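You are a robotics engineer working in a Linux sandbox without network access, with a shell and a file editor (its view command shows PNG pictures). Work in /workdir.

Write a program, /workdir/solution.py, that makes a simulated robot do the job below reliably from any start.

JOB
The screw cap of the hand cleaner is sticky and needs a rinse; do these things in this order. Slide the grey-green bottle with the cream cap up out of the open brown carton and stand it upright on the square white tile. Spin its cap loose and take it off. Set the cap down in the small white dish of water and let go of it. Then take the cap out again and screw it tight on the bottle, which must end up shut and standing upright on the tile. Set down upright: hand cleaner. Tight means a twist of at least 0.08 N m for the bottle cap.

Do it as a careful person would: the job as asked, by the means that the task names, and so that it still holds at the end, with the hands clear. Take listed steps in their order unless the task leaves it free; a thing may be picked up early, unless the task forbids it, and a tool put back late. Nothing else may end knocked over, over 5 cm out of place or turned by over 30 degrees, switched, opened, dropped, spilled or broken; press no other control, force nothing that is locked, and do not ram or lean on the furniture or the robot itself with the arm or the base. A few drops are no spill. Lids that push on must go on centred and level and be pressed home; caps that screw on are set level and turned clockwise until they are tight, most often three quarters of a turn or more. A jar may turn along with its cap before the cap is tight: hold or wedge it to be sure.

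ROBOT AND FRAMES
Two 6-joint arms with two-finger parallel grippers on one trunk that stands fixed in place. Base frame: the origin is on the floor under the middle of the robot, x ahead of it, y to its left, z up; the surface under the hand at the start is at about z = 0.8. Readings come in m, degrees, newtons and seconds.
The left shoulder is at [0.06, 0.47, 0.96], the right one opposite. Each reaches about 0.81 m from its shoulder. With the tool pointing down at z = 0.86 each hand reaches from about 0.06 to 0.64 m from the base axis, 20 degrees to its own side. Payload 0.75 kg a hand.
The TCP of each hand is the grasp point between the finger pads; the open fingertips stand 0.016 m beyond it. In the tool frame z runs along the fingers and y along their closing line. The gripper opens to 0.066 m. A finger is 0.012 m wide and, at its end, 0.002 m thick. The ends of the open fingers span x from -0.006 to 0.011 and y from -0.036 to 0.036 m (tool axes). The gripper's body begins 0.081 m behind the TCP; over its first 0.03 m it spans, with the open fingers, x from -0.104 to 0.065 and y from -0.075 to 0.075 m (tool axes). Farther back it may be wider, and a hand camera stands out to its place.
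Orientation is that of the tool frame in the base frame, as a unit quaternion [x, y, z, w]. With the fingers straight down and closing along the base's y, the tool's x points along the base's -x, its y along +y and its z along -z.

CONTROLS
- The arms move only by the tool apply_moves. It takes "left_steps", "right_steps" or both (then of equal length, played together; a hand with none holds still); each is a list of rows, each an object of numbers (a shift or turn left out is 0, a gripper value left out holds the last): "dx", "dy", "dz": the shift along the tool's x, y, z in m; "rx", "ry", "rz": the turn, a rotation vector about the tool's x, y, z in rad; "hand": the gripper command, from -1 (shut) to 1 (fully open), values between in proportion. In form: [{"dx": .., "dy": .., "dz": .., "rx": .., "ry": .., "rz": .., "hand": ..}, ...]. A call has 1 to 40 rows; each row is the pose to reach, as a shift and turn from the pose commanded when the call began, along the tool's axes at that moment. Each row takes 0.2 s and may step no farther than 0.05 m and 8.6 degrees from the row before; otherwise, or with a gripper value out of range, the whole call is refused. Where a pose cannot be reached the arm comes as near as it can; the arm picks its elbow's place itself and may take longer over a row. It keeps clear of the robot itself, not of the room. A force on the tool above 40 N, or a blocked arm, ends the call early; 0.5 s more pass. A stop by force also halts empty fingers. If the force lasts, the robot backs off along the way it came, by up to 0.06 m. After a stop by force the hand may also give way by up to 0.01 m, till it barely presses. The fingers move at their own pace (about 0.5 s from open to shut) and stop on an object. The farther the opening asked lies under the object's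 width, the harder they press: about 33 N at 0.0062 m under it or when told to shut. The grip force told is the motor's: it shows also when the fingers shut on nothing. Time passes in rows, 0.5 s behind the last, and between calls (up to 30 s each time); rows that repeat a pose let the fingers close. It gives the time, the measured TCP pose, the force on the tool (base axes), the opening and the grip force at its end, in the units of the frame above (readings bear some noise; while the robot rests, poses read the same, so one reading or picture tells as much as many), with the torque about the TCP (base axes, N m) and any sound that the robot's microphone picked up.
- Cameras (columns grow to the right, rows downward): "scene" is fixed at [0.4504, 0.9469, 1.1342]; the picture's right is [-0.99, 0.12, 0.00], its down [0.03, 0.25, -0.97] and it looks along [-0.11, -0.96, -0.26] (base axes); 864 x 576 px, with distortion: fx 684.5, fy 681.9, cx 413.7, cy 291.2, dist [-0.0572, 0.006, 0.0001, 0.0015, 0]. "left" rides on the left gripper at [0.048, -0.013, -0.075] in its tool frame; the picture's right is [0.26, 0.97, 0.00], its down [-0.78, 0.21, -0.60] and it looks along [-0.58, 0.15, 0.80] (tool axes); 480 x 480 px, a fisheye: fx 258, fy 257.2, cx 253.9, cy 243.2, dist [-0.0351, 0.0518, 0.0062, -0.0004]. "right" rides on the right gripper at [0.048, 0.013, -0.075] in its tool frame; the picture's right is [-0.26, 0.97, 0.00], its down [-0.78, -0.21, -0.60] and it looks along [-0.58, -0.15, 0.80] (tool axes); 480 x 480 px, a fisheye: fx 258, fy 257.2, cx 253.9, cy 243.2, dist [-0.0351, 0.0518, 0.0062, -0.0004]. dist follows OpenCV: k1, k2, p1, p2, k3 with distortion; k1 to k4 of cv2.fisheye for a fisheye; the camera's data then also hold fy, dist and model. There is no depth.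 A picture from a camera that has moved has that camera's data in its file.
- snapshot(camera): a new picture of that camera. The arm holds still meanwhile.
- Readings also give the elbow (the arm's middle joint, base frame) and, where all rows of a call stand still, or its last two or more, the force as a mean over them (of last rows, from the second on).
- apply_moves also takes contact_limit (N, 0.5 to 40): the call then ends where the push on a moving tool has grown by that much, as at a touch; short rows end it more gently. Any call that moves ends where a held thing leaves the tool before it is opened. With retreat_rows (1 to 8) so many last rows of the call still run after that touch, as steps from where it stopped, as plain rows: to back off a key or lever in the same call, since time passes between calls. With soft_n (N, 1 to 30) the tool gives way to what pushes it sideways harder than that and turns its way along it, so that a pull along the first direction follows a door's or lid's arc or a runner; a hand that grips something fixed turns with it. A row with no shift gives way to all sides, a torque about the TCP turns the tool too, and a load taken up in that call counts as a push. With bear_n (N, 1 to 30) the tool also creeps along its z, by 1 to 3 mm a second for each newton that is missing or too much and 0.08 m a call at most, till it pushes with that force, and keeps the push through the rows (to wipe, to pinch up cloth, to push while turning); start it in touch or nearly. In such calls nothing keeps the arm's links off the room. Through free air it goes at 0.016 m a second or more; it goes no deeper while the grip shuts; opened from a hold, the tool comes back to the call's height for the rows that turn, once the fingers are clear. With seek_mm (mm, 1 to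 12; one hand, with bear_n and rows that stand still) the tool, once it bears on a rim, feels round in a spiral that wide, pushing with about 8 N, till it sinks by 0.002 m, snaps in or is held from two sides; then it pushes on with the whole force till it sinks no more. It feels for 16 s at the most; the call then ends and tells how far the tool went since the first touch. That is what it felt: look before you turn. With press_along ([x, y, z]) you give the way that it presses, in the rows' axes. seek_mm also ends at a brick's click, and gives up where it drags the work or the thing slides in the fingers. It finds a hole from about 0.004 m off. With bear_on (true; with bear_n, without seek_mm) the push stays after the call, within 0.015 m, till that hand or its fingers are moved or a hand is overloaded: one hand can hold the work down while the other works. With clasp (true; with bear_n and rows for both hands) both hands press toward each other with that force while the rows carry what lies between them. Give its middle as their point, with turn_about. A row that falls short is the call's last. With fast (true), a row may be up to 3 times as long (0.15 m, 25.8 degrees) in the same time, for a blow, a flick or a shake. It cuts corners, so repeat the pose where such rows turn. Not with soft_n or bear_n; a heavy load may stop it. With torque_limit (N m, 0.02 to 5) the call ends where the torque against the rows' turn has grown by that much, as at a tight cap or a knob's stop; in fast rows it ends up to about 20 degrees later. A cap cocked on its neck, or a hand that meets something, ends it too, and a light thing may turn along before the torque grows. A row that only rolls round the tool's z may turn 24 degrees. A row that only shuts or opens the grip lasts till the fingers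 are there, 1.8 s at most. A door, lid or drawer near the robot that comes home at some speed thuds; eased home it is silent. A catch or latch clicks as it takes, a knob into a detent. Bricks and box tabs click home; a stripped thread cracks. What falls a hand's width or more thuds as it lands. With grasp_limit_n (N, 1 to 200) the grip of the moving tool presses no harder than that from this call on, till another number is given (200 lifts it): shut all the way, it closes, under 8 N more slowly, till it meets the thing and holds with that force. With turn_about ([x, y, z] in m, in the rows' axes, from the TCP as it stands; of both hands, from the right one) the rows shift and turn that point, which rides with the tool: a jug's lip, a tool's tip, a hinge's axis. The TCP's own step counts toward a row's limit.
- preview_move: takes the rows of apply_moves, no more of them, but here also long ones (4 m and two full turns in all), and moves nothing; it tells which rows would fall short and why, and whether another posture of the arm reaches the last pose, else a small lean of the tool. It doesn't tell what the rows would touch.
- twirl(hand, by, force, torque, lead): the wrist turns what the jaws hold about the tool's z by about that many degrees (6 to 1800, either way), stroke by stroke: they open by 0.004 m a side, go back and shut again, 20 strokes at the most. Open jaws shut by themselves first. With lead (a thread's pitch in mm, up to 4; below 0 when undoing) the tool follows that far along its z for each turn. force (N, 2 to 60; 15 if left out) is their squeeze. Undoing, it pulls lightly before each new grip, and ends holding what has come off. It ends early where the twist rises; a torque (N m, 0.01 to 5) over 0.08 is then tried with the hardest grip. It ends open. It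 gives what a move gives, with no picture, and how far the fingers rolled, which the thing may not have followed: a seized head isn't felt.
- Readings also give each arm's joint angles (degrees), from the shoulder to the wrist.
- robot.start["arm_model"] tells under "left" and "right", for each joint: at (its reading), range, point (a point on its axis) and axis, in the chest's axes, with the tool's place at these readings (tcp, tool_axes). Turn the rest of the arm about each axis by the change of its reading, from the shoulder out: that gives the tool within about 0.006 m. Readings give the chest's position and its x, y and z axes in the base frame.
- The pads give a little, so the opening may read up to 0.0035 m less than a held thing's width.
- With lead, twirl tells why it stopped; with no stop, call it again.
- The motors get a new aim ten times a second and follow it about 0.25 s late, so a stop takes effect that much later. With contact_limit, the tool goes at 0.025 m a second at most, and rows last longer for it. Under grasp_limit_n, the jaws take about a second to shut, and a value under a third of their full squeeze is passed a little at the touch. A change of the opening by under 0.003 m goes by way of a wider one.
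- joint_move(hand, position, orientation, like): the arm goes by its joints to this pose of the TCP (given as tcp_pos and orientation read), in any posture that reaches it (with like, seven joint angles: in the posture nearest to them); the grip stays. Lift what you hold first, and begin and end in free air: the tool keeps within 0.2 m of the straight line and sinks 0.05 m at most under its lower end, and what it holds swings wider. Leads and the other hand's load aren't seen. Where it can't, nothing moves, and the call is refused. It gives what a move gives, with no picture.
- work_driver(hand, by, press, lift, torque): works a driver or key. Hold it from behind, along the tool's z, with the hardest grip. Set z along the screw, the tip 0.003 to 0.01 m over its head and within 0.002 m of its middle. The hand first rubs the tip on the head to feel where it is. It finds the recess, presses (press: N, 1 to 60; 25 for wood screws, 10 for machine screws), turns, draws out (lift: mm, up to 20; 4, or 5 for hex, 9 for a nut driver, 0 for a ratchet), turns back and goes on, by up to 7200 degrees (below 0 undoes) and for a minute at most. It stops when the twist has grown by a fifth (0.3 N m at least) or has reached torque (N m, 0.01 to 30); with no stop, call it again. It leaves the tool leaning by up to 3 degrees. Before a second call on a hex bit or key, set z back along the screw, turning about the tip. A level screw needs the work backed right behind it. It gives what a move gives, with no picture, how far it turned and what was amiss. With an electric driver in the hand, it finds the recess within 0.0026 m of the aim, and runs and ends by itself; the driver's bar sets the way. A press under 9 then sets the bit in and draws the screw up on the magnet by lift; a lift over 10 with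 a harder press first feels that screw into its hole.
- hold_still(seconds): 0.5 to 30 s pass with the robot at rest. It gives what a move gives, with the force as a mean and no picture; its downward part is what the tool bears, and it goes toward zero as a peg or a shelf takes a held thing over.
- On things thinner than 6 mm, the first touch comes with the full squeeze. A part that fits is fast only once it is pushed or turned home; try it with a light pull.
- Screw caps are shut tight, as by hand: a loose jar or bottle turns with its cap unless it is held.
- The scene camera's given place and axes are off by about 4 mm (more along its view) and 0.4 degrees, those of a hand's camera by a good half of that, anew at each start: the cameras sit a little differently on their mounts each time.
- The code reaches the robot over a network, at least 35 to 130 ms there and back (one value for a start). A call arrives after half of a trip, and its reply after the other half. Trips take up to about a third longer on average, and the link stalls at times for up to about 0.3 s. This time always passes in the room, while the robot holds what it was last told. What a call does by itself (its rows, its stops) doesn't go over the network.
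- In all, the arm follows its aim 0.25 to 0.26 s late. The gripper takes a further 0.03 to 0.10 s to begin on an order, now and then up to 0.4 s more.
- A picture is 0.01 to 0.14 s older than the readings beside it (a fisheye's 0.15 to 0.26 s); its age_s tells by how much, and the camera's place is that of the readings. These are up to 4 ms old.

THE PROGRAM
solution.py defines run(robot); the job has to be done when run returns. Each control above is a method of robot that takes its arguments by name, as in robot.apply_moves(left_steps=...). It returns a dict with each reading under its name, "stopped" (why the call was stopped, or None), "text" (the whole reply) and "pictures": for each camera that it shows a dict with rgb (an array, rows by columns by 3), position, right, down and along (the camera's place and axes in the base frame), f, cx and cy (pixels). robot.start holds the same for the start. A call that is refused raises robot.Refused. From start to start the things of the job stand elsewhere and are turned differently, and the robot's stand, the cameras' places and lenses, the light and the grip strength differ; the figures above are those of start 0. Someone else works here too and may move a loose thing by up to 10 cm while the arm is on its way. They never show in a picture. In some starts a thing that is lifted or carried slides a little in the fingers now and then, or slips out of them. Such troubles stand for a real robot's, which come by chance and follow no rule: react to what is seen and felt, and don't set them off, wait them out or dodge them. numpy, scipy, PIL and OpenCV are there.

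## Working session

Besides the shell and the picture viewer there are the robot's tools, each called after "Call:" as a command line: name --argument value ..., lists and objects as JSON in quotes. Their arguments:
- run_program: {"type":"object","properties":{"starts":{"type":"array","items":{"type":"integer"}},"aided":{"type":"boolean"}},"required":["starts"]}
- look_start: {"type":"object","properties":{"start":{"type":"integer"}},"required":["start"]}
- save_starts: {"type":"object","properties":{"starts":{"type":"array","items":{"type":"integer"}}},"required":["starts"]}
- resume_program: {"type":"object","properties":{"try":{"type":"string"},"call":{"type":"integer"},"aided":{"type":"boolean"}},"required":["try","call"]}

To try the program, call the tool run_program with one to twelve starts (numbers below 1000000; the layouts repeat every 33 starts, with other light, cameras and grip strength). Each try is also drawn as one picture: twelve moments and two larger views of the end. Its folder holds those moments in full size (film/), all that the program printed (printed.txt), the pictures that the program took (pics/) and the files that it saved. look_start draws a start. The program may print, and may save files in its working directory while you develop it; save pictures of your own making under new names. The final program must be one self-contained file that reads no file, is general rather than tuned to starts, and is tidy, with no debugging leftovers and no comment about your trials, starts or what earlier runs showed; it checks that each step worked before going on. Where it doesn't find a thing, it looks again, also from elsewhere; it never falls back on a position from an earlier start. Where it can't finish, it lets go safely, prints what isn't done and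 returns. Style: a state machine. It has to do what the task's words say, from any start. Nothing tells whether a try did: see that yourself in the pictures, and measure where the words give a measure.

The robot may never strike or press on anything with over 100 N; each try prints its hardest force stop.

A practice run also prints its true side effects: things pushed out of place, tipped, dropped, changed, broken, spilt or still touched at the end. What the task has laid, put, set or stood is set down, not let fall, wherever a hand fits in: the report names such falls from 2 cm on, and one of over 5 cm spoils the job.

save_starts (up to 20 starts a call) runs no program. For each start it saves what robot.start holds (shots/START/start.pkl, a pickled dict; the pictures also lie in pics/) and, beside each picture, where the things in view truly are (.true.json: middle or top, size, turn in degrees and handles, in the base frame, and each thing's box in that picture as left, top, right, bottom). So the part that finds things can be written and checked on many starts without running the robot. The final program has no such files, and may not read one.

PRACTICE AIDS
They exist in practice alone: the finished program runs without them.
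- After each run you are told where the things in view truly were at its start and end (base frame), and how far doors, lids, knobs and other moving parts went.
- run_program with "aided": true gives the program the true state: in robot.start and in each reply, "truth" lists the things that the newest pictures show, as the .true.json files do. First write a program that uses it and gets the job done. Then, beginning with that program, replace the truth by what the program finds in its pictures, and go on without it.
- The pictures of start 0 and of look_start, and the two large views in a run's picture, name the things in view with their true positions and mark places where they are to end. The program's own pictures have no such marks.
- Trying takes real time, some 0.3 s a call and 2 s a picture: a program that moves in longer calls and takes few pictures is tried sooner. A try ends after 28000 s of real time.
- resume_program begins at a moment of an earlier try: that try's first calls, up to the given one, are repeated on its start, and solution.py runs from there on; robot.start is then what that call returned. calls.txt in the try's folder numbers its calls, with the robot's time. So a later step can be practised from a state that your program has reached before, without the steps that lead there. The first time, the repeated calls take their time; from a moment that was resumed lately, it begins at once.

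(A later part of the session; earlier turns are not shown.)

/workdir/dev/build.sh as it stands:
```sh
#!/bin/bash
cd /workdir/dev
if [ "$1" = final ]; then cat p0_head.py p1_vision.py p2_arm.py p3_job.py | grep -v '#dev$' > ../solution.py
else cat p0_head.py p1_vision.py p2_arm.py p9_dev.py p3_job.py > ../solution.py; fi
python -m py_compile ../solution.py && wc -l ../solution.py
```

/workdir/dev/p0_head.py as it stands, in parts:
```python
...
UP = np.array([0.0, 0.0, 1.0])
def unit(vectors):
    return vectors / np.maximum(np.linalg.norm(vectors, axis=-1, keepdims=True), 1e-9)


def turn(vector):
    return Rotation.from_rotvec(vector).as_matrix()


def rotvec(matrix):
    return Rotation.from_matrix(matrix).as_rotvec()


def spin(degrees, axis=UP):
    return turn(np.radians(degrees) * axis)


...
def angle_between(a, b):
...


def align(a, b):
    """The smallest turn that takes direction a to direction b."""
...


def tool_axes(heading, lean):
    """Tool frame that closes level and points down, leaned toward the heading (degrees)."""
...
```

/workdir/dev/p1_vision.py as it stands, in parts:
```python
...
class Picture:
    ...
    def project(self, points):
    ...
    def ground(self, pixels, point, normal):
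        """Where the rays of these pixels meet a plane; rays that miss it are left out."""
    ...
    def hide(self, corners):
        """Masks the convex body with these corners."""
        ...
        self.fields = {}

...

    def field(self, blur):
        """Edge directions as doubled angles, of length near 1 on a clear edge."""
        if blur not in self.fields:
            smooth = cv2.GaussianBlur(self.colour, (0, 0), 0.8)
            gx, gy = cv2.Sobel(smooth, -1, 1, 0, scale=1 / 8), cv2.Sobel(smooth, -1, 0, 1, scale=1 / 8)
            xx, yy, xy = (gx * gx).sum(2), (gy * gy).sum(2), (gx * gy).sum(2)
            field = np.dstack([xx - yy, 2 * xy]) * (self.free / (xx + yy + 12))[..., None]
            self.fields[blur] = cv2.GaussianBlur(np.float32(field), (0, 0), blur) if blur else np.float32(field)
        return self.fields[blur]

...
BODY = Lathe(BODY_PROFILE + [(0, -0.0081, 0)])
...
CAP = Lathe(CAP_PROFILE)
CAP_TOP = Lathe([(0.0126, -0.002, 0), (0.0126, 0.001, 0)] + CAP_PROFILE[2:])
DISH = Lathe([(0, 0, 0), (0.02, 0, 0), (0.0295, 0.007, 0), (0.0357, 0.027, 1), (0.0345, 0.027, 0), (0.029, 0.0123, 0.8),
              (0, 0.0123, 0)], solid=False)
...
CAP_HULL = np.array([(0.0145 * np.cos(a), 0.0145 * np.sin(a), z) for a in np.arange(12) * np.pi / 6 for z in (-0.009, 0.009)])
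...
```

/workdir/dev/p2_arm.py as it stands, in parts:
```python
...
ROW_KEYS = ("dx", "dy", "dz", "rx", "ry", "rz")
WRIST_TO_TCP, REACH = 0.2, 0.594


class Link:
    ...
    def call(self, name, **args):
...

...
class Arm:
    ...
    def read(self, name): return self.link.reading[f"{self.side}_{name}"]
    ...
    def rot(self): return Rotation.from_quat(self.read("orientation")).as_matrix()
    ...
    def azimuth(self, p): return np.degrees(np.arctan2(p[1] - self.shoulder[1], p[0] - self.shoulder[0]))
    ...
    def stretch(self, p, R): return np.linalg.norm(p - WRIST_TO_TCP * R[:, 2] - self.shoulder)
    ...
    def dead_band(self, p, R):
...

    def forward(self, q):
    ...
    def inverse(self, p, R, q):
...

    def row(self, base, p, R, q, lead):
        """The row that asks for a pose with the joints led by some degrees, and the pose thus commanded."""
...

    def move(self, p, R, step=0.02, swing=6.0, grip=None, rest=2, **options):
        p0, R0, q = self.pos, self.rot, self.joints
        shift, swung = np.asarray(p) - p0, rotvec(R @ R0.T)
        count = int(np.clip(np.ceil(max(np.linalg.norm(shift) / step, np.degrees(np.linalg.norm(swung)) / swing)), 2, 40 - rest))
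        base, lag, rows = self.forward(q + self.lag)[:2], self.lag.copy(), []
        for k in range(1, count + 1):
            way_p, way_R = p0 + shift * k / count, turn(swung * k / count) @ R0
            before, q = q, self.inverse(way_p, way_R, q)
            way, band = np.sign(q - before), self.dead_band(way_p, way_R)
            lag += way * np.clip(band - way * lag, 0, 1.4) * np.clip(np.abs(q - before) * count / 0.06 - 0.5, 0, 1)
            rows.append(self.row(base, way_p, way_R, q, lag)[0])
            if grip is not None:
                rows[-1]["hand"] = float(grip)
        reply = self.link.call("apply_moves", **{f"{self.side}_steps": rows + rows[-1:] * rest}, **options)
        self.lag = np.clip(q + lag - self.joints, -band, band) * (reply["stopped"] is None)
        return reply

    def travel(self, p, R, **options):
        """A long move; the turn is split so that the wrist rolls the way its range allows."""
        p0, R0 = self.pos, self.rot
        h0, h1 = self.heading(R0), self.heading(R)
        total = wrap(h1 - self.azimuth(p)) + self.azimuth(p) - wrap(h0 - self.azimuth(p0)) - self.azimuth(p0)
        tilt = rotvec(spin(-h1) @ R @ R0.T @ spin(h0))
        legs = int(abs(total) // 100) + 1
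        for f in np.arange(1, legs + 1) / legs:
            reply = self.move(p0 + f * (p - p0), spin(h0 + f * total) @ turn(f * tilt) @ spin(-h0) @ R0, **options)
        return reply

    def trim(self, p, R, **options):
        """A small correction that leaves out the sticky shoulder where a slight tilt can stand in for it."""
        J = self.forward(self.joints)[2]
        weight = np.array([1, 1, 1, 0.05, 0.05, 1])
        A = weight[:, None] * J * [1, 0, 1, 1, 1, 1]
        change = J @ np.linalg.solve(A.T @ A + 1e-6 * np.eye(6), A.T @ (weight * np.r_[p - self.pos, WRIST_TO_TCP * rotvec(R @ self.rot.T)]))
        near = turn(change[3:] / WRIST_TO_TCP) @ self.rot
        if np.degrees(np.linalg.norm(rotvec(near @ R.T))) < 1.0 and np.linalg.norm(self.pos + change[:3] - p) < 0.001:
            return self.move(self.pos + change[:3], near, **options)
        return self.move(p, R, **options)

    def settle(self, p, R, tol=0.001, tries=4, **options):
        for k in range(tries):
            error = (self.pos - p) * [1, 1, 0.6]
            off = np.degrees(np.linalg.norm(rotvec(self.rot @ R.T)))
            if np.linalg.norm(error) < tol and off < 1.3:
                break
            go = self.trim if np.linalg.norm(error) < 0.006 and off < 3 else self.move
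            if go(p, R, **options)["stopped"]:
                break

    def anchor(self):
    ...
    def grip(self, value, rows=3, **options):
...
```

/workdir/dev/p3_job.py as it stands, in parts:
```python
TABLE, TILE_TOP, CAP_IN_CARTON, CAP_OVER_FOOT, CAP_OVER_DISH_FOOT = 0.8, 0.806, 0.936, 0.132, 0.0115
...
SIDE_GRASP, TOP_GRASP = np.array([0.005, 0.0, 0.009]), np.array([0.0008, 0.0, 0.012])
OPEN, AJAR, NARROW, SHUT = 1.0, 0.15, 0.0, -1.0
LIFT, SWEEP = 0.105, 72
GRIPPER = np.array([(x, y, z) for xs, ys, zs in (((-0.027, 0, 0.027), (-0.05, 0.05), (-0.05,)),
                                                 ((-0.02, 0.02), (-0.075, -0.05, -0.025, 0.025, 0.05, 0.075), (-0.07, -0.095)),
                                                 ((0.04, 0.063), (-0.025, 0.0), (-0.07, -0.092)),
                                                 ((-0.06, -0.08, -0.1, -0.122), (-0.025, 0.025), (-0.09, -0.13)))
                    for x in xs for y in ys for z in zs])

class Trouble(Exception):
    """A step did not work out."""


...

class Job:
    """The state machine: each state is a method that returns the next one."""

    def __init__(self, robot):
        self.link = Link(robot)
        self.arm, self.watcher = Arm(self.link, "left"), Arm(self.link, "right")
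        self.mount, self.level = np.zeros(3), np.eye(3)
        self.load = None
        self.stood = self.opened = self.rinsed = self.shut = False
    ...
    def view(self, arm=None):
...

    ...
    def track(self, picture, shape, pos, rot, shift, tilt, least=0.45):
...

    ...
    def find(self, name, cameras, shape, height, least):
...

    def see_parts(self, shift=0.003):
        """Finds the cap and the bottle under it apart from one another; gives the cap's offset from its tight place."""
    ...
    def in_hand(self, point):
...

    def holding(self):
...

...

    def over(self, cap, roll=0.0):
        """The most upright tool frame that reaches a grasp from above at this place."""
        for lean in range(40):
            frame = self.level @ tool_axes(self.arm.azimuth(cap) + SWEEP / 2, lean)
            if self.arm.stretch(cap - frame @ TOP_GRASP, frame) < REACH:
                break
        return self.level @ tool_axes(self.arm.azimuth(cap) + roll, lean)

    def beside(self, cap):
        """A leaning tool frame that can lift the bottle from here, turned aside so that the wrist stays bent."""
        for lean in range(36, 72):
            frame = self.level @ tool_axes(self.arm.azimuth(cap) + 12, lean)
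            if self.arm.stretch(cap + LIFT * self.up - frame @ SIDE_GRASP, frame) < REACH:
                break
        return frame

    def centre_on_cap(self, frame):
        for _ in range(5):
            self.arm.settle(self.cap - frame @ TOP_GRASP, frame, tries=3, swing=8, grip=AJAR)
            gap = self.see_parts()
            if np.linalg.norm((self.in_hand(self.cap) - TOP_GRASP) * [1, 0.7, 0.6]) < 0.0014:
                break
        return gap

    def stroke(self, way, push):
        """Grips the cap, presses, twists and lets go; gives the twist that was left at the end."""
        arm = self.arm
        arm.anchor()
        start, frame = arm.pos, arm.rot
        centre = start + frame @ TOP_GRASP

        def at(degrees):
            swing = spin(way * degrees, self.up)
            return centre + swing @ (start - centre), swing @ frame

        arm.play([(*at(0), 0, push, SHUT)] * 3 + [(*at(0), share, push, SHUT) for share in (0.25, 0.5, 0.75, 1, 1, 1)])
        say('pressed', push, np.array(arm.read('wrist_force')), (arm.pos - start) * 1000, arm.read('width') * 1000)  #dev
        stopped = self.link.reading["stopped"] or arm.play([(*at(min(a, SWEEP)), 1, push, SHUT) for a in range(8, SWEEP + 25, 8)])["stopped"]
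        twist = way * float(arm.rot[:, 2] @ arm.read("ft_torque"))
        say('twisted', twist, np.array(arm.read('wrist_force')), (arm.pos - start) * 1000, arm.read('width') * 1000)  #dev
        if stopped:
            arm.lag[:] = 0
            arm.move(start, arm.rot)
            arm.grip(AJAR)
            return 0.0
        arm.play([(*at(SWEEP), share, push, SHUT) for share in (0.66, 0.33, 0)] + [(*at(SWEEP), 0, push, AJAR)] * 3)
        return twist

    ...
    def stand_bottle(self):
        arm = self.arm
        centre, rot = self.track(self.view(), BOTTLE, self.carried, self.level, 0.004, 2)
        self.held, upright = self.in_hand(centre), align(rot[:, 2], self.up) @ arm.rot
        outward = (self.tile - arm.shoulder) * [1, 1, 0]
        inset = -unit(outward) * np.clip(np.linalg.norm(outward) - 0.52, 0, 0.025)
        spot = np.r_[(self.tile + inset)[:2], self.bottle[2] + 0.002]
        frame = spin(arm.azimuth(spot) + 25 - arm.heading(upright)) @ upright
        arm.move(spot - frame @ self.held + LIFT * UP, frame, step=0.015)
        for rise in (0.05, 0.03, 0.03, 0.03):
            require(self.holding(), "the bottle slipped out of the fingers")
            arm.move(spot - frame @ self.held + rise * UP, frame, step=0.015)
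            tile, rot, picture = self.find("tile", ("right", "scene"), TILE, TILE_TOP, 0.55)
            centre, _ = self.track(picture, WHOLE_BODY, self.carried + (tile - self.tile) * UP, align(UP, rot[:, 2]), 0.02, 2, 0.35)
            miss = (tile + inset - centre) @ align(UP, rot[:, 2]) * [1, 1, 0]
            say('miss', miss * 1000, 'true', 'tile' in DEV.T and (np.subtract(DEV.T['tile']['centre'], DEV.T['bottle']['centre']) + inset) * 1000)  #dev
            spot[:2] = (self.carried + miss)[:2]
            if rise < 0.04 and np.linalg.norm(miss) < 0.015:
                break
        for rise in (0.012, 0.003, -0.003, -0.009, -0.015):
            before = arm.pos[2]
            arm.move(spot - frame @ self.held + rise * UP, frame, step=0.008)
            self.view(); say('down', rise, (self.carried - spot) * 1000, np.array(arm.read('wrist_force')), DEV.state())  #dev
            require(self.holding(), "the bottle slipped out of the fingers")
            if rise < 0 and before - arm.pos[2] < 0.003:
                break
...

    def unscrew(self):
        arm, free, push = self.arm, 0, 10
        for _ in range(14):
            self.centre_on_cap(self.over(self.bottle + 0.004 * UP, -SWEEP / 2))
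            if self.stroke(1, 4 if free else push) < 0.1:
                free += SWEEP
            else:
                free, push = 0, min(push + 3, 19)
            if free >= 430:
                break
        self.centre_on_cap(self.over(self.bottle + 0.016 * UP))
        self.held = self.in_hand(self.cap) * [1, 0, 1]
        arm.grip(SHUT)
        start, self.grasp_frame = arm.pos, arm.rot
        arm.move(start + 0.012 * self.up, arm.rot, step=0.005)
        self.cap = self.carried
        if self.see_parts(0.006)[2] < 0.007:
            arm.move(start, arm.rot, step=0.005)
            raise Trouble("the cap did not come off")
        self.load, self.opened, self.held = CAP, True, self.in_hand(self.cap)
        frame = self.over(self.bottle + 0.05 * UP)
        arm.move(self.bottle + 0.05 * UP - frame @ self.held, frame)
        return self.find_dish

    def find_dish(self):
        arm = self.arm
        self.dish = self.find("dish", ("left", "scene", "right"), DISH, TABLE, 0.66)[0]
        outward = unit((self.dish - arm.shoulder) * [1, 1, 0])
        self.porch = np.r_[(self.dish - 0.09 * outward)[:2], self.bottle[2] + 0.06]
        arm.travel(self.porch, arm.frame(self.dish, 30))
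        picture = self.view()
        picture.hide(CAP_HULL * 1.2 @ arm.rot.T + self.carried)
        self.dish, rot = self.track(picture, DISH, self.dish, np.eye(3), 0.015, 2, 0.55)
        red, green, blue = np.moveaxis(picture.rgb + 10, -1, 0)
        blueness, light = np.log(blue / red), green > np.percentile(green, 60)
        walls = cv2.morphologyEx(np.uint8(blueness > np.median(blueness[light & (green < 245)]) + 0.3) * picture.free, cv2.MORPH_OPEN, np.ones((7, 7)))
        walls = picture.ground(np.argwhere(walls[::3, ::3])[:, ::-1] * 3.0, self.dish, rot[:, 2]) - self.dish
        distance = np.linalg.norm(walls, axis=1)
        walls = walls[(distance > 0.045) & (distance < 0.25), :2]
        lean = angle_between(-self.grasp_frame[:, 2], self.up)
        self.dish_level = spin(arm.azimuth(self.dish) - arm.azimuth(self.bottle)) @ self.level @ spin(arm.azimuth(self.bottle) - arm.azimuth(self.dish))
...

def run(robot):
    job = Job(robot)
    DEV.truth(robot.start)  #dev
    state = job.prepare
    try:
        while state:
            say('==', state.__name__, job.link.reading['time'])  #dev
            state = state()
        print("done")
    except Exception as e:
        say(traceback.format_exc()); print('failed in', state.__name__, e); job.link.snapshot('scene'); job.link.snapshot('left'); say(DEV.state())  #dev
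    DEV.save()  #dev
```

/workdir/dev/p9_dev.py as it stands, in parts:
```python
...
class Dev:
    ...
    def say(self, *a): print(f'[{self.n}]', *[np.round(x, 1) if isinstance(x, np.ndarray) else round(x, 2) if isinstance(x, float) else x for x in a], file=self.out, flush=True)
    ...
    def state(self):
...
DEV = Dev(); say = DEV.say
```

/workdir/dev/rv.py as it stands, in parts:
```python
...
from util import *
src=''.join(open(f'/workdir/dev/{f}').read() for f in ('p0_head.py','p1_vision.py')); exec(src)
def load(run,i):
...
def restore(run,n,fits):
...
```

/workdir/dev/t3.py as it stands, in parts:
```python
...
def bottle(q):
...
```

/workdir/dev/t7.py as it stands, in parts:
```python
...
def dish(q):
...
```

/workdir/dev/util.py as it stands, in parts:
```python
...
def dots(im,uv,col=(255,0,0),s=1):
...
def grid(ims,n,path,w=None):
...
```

View /workdir/v/a.jpg

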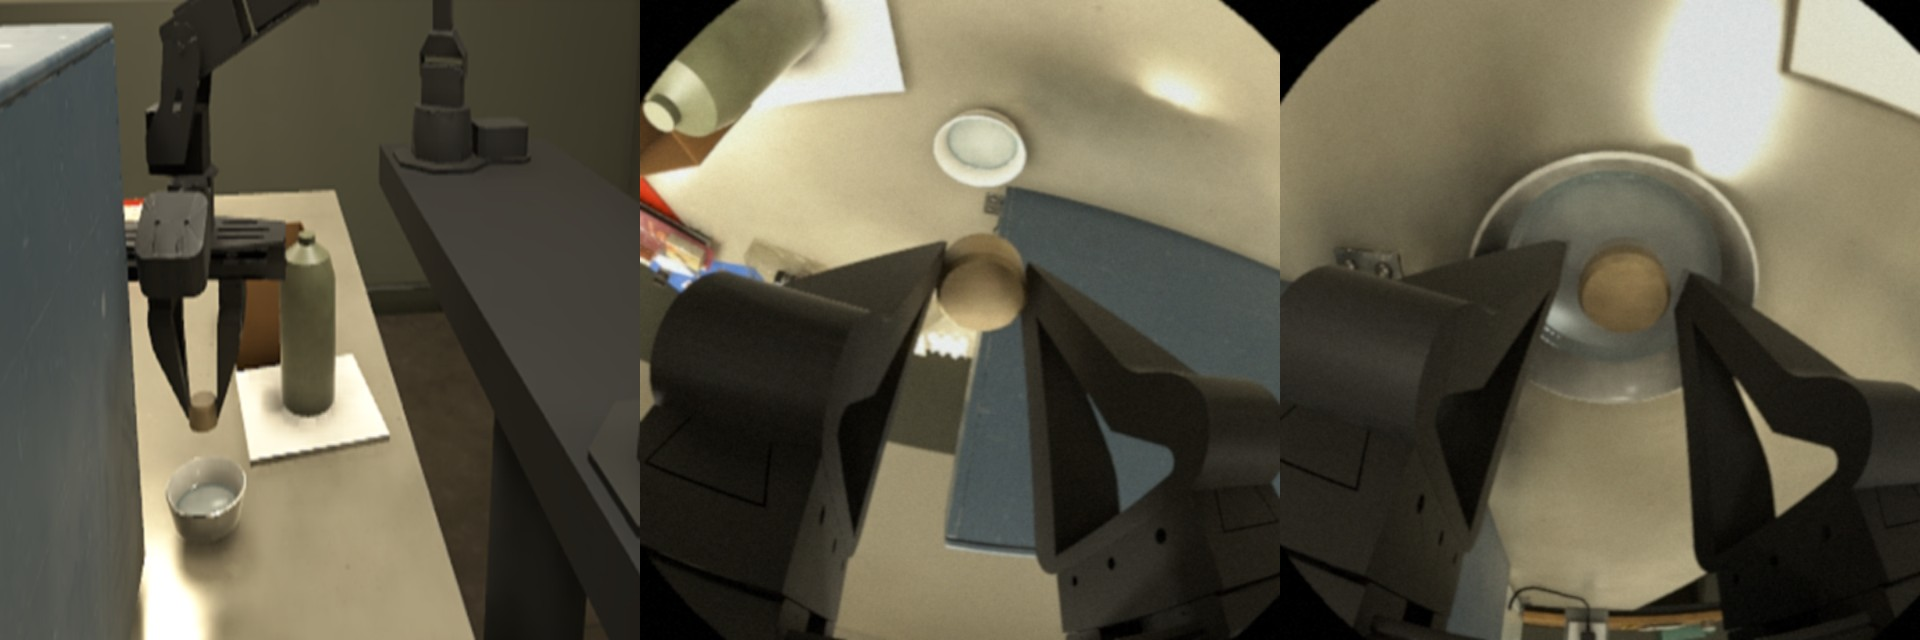

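```bash
cd /workdir/dev && cat > t14.py <<'EOF'
from rv import *
np.set_printoptions(suppress=True,precision=1,linewidth=200)
ims=[]
for run,n in (('015_start0',104),('014_start30',96)):
    log,fits=pickle.load(open(f'/workdir/runs/{run}/log.pkl','rb')); pic,F=restore(run,n,fits); dish,rot=F[0][5],F[0][6]
    red,green,blue=np.moveaxis(pic.rgb+10,-1,0); blueness,light=np.log(blue/red),green>np.percentile(green,60)
    raw=np.uint8(blueness>np.median(blueness[light&(green<245)])+0.3)*pic.free
    op=cv2.morphologyEx(raw,cv2.MORPH_OPEN,np.ones((7,7)))
    w=pic.ground(np.argwhere(op)[:,::-1]*1.0,dish,rot[:,2])-dish; d=np.linalg.norm(w,axis=1); w=w[d>0.045]; print(w[np.linalg.norm(w,axis=1).argmin()]*1000, np.degrees(rotvec(rot)))
    im=pic.data['rgb'].copy(); S=3; c=pic.project(dish[None])[0].astype(int); im=cv2.resize(im,None,fx=S,fy=S,interpolation=cv2.INTER_CUBIC)
    cs,_=cv2.findContours(cv2.resize(op,None,fx=S,fy=S,interpolation=cv2.INTER_NEAREST),cv2.RETR_LIST,cv2.CHAIN_APPROX_NONE); cv2.drawContours(im,cs,-1,(0,255,0),1)
    g=np.array([(x,y,0) for x in np.arange(0.04,0.1,0.01) for y in np.arange(-0.06,0.061,0.01)]); R=align(UP,rot[:,2])
    dots(im,pic.project(g@R.T+dish),(255,0,0),S); dots(im,pic.project(np.array([[0.06,0,0],[0,0,0]])@R.T+dish),(255,255,0),S)
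    ims.append(im[max(0,c[1]*S-150):c[1]*S+450,c[0]*S-350:c[0]*S+350])
grid(ims,2,'/workdir/v/a.jpg')
EOF
python t14.py
```

```text
[61.1 38.8  0.9] [ 0.4 -0.6 -0. ]
[67.9  6.5  1.2] [-1.1 -1.1  0. ]
```

View /workdir/v/a.jpg

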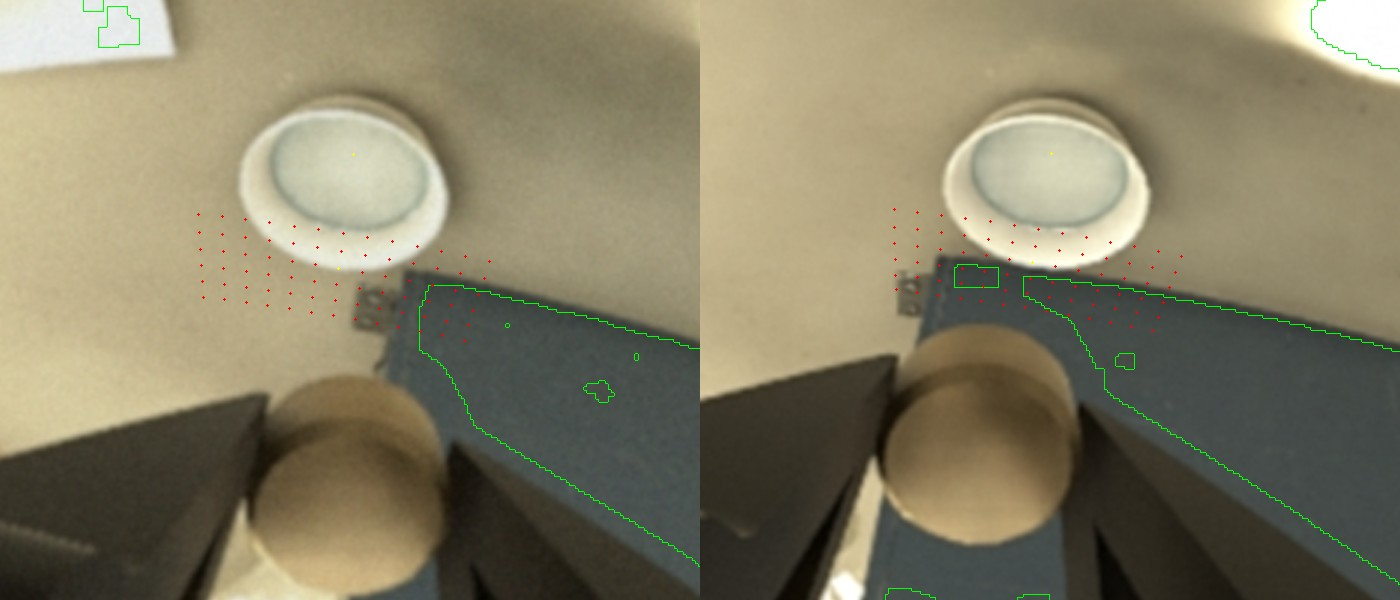

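```bash
cd /workdir/dev && python - <<'EOF'
s=open('p2_arm.py').read()
old=s[s.index("    def move(self"):s.index("    def travel(")]
new='''    def move(self, p, R, step=0.02, swing=6.0, grip=None, **options):
        """A straight move. Each joint is led by its dead band, which is taken up before the tool sets off."""
        p0, R0, q = self.pos, self.rot, self.joints
        shift, swung = np.asarray(p) - p0, rotvec(R @ R0.T)
        count = int(np.clip(np.ceil(max(np.linalg.norm(shift) / step, np.degrees(np.linalg.norm(swung)) / swing)), 2, 36))
        base, lag, rows = self.forward(q + self.lag)[:2], self.lag.copy(), []
        for k in range(1, count + 1):
            way_p, way_R = p0 + shift * k / count, turn(swung * k / count) @ R0
            before, q = q, self.inverse(way_p, way_R, q)
            way, band = np.sign(q - before), self.dead_band(way_p, way_R)
            slack = way * np.maximum(band - way * lag, 0) * np.clip(np.abs(q - before) * count / 0.06 - 0.5, 0, 1)
            if k == 1 and np.abs(slack).max() > 0.5:
                rows += [self.row(base, p0, R0, before, lag + share * slack)[0] for share in (0.5, 1)]
                lag += slack
            else:
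                lag += np.clip(slack, -1.4, 1.4)
            rows.append(self.row(base, way_p, way_R, q, lag)[0])
        rows = [row if grip is None else {**row, "hand": float(grip)} for row in rows + rows[-1:] * 2]
        reply = self.link.call("apply_moves", **{f"{self.side}_steps": rows}, **options)
        self.lag = np.clip(q + lag - self.joints, -band, band) * (reply["stopped"] is None)
        require(not reply["stopped"], "the arm was stopped")

'''
s=s.replace(old,new)
s=s.replace('''            reply = self.move(p0 + f * (p - p0), spin(h0 + f * total) @ turn(f * tilt) @ spin(-h0) @ R0, **options)
        return reply
''','''            self.move(p0 + f * (p - p0), spin(h0 + f * total) @ turn(f * tilt) @ spin(-h0) @ R0, **options)
''')
s=s.replace('''            return self.move(self.pos + change[:3], near, **options)
        return self.move(p, R, **options)
''','''            p, R = self.pos + change[:3], near
        self.move(p, R, **options)
''')
s=s.replace('''            if go(p, R, **options)["stopped"]:
                break
''','''            go(p, R, **options)
''')
s=s.replace('''WRIST_TO_TCP, REACH = 0.2, 0.594

''','''WRIST_TO_TCP, REACH, LOADED_REACH = 0.2, 0.57, 0.555


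class Trouble(Exception):
    """A step did not work out."""


def require(condition, complaint):
    if not condition:
        raise Trouble(complaint)

''')
open('p2_arm.py','w').write(s)

s=open('p3_job.py').read()
s=s.replace(s[s.index("class Trouble"):s.index("class Job")],"")
s=s.replace("OPEN, AJAR, NARROW, SHUT = 1.0, 0.15, 0.0, -1.0","OPEN, AJAR, NARROW, SHUT = 1.0, 0.15, -0.04, -1.0")
old=s[s.index("    def over(self"):s.index("    def centre_on_cap")]
new='''    def over(self, cap, roll=0.0):
        """The most upright tool frame that reaches a grasp from above at this place; if rolled, through a whole stroke."""
        for lean in range(40):
            frame = self.level @ tool_axes(self.arm.azimuth(cap) + roll, lean)
            if self.arm.stretch(cap - frame @ TOP_GRASP, frame) < (LOADED_REACH if roll else REACH):
                break
        return frame

    def beside(self, cap):
        """A leaning tool frame that can lift the bottle from here, turned aside so that the wrist stays bent."""
        for lean in range(40, 79):
            frame = self.level @ tool_axes(self.arm.azimuth(cap) + 15, lean)
            if self.arm.stretch(cap + LIFT * self.up - frame @ SIDE_GRASP, frame) < LOADED_REACH - 0.01:
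                break
        return frame

    def cap_upright(self, place, roll):
        """The tool frame, rolled so far from the arm's heading, in which the held cap is upright."""
        down = tool_axes(0, 0)
        return spin(self.arm.azimuth(place) + roll) @ align(down @ self.held_axis, UP) @ down

'''
s=s.replace(old,new)
s=s.replace('''        start, frame = arm.pos, arm.rot
        for rise in (0.03, LIFT + 0.005):
            arm.move(start + rise * self.up, frame, step=0.012)
''','''        start, frame = arm.pos, arm.rot
        inward = unit((arm.shoulder - start) * [1, 1, 0]) * np.clip(arm.stretch(start + LIFT * self.up, frame) - LOADED_REACH, 0, 0.014)
        for rise, pull in ((0.035, 0.3), (LIFT, 1)):
            arm.move(start + rise * self.up + pull * inward, frame, step=0.012)
''')
s=s.replace("np.clip(np.linalg.norm(outward) - 0.52, 0, 0.025)","np.clip(np.linalg.norm(outward) - 0.51, 0, 0.032)")
s=s.replace("if rise < 0.04 and np.linalg.norm(miss) < 0.015:","if rise < 0.04 and np.linalg.norm(miss) < 0.012:")
old=s[s.index("    def unscrew(self"):s.index("def run(robot)")]
new='''    def unscrew(self):
        arm, before, push = self.arm, 0.0, 9
        for _ in range(14):
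            rise = self.centre_on_cap(self.over(self.bottle + 0.004 * UP, -SWEEP / 2))[2]
            push = min(push + 2, 19) if rise < 0.0009 else 4
            self.stroke(1, push)
            if rise > 0.0025 and before > 0.0015:
                break
            before = rise
        self.centre_on_cap(self.over(self.bottle + 0.016 * UP))
        self.held = self.in_hand(self.cap) * [1, 0, 1]
        arm.grip(SHUT)
        start, self.held_axis = arm.pos, self.up @ arm.rot
        arm.move(start + 0.012 * self.up, arm.rot, step=0.005)
        self.cap = self.carried
        if self.see_parts(0.006)[2] < 0.007:
            arm.move(start, arm.rot, step=0.005)
            raise Trouble("the cap did not come off")
        self.load, self.opened, self.held = CAP, True, self.in_hand(self.cap)
        frame = self.over(self.bottle + 0.05 * UP)
        arm.move(self.bottle + 0.05 * UP - frame @ self.held, frame)
        return self.find_dish

    def find_dish(self):
        arm = self.arm
        self.dish = self.find("dish", ("left", "scene", "right"), DISH, TABLE, 0.66)[0]
        outward = unit((self.dish - arm.shoulder) * [1, 1, 0])
        self.porch = np.r_[(self.dish - 0.09 * outward)[:2], self.bottle[2] + 0.06]
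        arm.travel(self.porch, arm.frame(self.dish, 30))
        picture = self.view()
        picture.hide(CAP_HULL @ arm.rot.T + self.carried)
        self.dish, rot = self.track(picture, DISH, self.dish, np.eye(3), 0.015, 2, 0.55)
        walls = picture.ground(picture.cabinet(), self.dish, rot[:, 2]) - self.dish
        walls = walls[np.abs(np.linalg.norm(walls, axis=1) - 0.14) < 0.1, :2]
        swing = spin(arm.azimuth(self.dish) - arm.azimuth(self.bottle))
        self.dish_level = swing @ self.level @ swing.T
        self.porch = np.r_[(self.dish - 0.09 * outward)[:2], self.porch[2]]

        def frame(roll, tip):
            return spin(tip, np.cross(outward, UP)) @ self.cap_upright(self.dish, roll)

        def room(roll, tip):
            body = (GRIPPER - self.held) @ frame(roll, tip).T
            to_bottle = np.linalg.norm(body[:, :2] + (self.dish - self.bottle)[:2], axis=1).min() - 0.035
            to_walls = np.linalg.norm(body[:, None, :2] - walls, axis=2).min(initial=1)
            to_reach = 0.03 + 2 * (REACH - arm.stretch(self.dish + 0.085 * UP, frame(roll, tip)))
            slant = angle_between(-frame(roll, tip)[:, 2], UP)
            return min(0.03, to_bottle, to_walls, to_reach) - 2e-5 * abs(roll) - 3e-4 * tip - 1e-3 * max(slant - 12, 0)

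        choice = max(((roll, tip) for roll in range(-160, 161, 5) for tip in (0, 4, 8, 12)), key=lambda option: room(*option))
        self.dish_frame = self.dish_level @ frame(*choice)
        say('room', choice, room(*choice) * 1000, len(walls), len(walls) and walls[np.linalg.norm(walls, axis=1).argmin()] * 1000, 'carton' in DEV.T and (np.add(DEV.T['carton']['centre'][:2], [0.07, 0.445]) - DEV.T['dish']['centre'][:2]) * 1000)  #dev
        arm.travel(self.porch, self.dish_frame)
        return self.dip_cap

    def dip_cap(self):
        arm, frame, up = self.arm, self.dish_frame, self.dish_level[:, 2]
        depth = (CAP_OVER_DISH_FOOT + 0.011 * np.radians(angle_between(frame @ self.held_axis, up))) * up
        aside = 0.012 * (frame[:, 2] - (frame[:, 2] @ up) * up)
        for rise, shift in ((0.075, 0.012), (0.035, 0.005), (0.01, 0.004)):
            goal = self.dish + depth + aside + rise * up - frame @ self.held
            arm.move(goal, frame, step=0.012)
            arm.settle(goal, frame, tol=0.0015, tries=2)
            require(self.holding(), "the cap slipped out of the fingers")
            picture = self.view()
            picture.hide(CAP_HULL @ self.dish_level.T + self.carried)
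            self.dish, _ = self.track(picture, DISH, self.dish, self.dish_level, shift, 0.7, 0.35)
        arm.move(self.dish + depth + aside - 0.001 * up - frame @ self.held, frame, step=0.004)
        self.cap = self.carried - ((self.carried - self.dish) @ up - CAP_OVER_DISH_FOOT) * up
        self.view(); say('dipped', (self.carried - self.dish) * 1000, np.array(arm.read('wrist_force')), DEV.state())  #dev
        arm.grip(NARROW)
        self.load, self.rinsed = None, True
        arm.move(arm.pos + 0.04 * up, frame, step=0.008)
        return self.fetch_cap

    def fetch_cap(self):
        arm, frame, up = self.arm, self.dish_frame, self.dish_level[:, 2]
        for rise in (None, 0.015, 0, 0, 0):
            if rise is not None:
                arm.settle(self.cap + rise * up - frame @ TOP_GRASP, frame, tries=3)
            self.cap, _ = self.track(self.view(), CAP_TOP, self.cap, self.dish_level, np.array([0.004, 0.004, 0.0004]), 0.3, 0.35)
            if rise == 0 and np.linalg.norm((self.in_hand(self.cap) - TOP_GRASP) * [1, 0.5, 0.6]) < 0.0014:
                break
        self.held, self.held_axis = self.in_hand(self.cap) * [1, 0, 1], unit(up @ arm.rot * [1, 0, 1])
        arm.grip(SHUT)
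        arm.move(arm.pos + 0.075 * up, frame, step=0.008)
        require(self.holding(), "the fingers missed the cap")
        self.load = CAP
        arm.move(self.porch, frame, step=0.012)
        return self.seat_cap

    def seat_cap(self):
        arm = self.arm
        frames = [self.level @ self.cap_upright(self.bottle, roll) for roll in (0, 50, -50, 100, -100, 150, -150)]
        frame = min(frames, key=lambda frame: max(arm.stretch(self.bottle + 0.028 * UP, frame), REACH))
        high = self.over(self.bottle + 0.05 * UP)
        high = align(frame[:, 2], high[:, 2]) @ frame
        arm.travel(self.bottle + 0.05 * UP - high @ self.held, high)
        for rise, shift in [(0.026, 0.01), (0.018, 0.005)] + [(0.015, 0.003)] * 8:
            arm.settle(self.bottle + rise * self.up - frame @ self.held, frame, tol=0.0006, tries=3)
            require(self.holding(), "the cap slipped out of the fingers")
            picture = self.view()
            self.cap, rot = self.track(picture, CAP, self.carried, align(UP, arm.rot @ self.held_axis), 0.003, 0.5, 0.35)
            self.held = self.in_hand(self.cap)
            picture.hide(CAP_HULL @ rot.T + self.cap)
            self.bottle, _ = self.track(picture, BODY, self.bottle, self.level, shift, 0.3, 0.35)
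            gap = (self.cap - self.bottle) @ self.level
            say('  gap', gap * 1000)  #dev
            if rise < 0.016 and np.hypot(*gap[:2]) < 0.0009:
                break
        arm.move(arm.pos + (0.002 - gap[2]) * self.up, arm.rot, step=0.003)
        self.cap = self.carried
        self.see_parts()
        arm.grip(AJAR)
        self.load, self.opened = None, False
        return self.tighten

    def tighten(self):
        idle, tight, push = [], 0, 14
        for _ in range(14):
            rise = self.centre_on_cap(self.over(self.bottle + 0.004 * UP, SWEEP / 2))[2]
            twist = self.stroke(-1, 5 if rise > 0.0005 else push)
            if rise > 0.0009:
                idle.append(twist)
            elif rise <= 0.0005:
                tight += twist - np.median(idle or [0.05]) > 0.09
                push = min(push + 2, 20)
            if tight == 2:
                break
        require(tight == 2, "the cap did not get tight")
        self.shut = True
        self.arm.grip(OPEN)
        frame = self.over(self.bottle + 0.04 * UP)
        self.arm.move(self.bottle + 0.04 * self.up - frame @ TOP_GRASP, frame)
        self.see_parts()
        return None


'''
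s=s.replace(old,new)
open('p3_job.py','w').write(s)

s=open('p1_vision.py').read()
s=s.replace('''    def field(self, blur):''','''    def cabinet(self):
        """Pixels of the blue cabinet, with its worn grey edges."""
        red, green, blue = np.moveaxis(self.rgb + 10, -1, 0)
        table = (green > np.percentile(green, 60)) & (green < 245)
        blueness, dark = np.log(blue / red) - np.median(np.log(blue / red)[table]), green < 0.7 * np.median(green[table])
        core = cv2.morphologyEx(np.uint8(dark & (blueness > 0.3)) * self.free, cv2.MORPH_OPEN, np.ones((5, 5)))
        whole = (cv2.dilate(core, np.ones((25, 25))) > 0) & dark & (blueness > 0.08) & (self.free > 0)
        return np.argwhere(cv2.dilate(np.uint8(whole), np.ones((3, 3)))[::3, ::3])[:, ::-1] * 3.0

    def field(self, blur):''')
open('p1_vision.py','w').write(s)
EOF
cat > t14.py <<'EOF'
from rv import *
np.set_printoptions(suppress=True,precision=1,linewidth=200)
ims=[]
for a in sys.argv[1:]:
    run,n=a.split(':'); n=int(n)
    log,fits=pickle.load(open(f'/workdir/runs/{run}/log.pkl','rb')); pic,F=restore(run,n,fits); dish,rot=F[0][5],F[0][6]
    px=pic.cabinet(); w=pic.ground(px,dish,rot[:,2])-dish; d=np.linalg.norm(w,axis=1); w=w[d>0.04]; print(len(w) and w[np.linalg.norm(w,axis=1).argmin()]*1000, np.degrees(rotvec(rot)))
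    im=pic.data['rgb'].copy(); im[px[:,1].astype(int),px[:,0].astype(int)]=(0,255,0); ims.append(im)
grid(ims,4,'/workdir/v/a.jpg')
EOF
python t14.py 015_start0:104 014_start30:96; ./build.sh
```

```text
[56.5 29.1  0.8] [ 0.4 -0.6 -0. ]
[61.8 -8.6  1.4] [-1.1 -1.1  0. ]
825 ../solution.py
```

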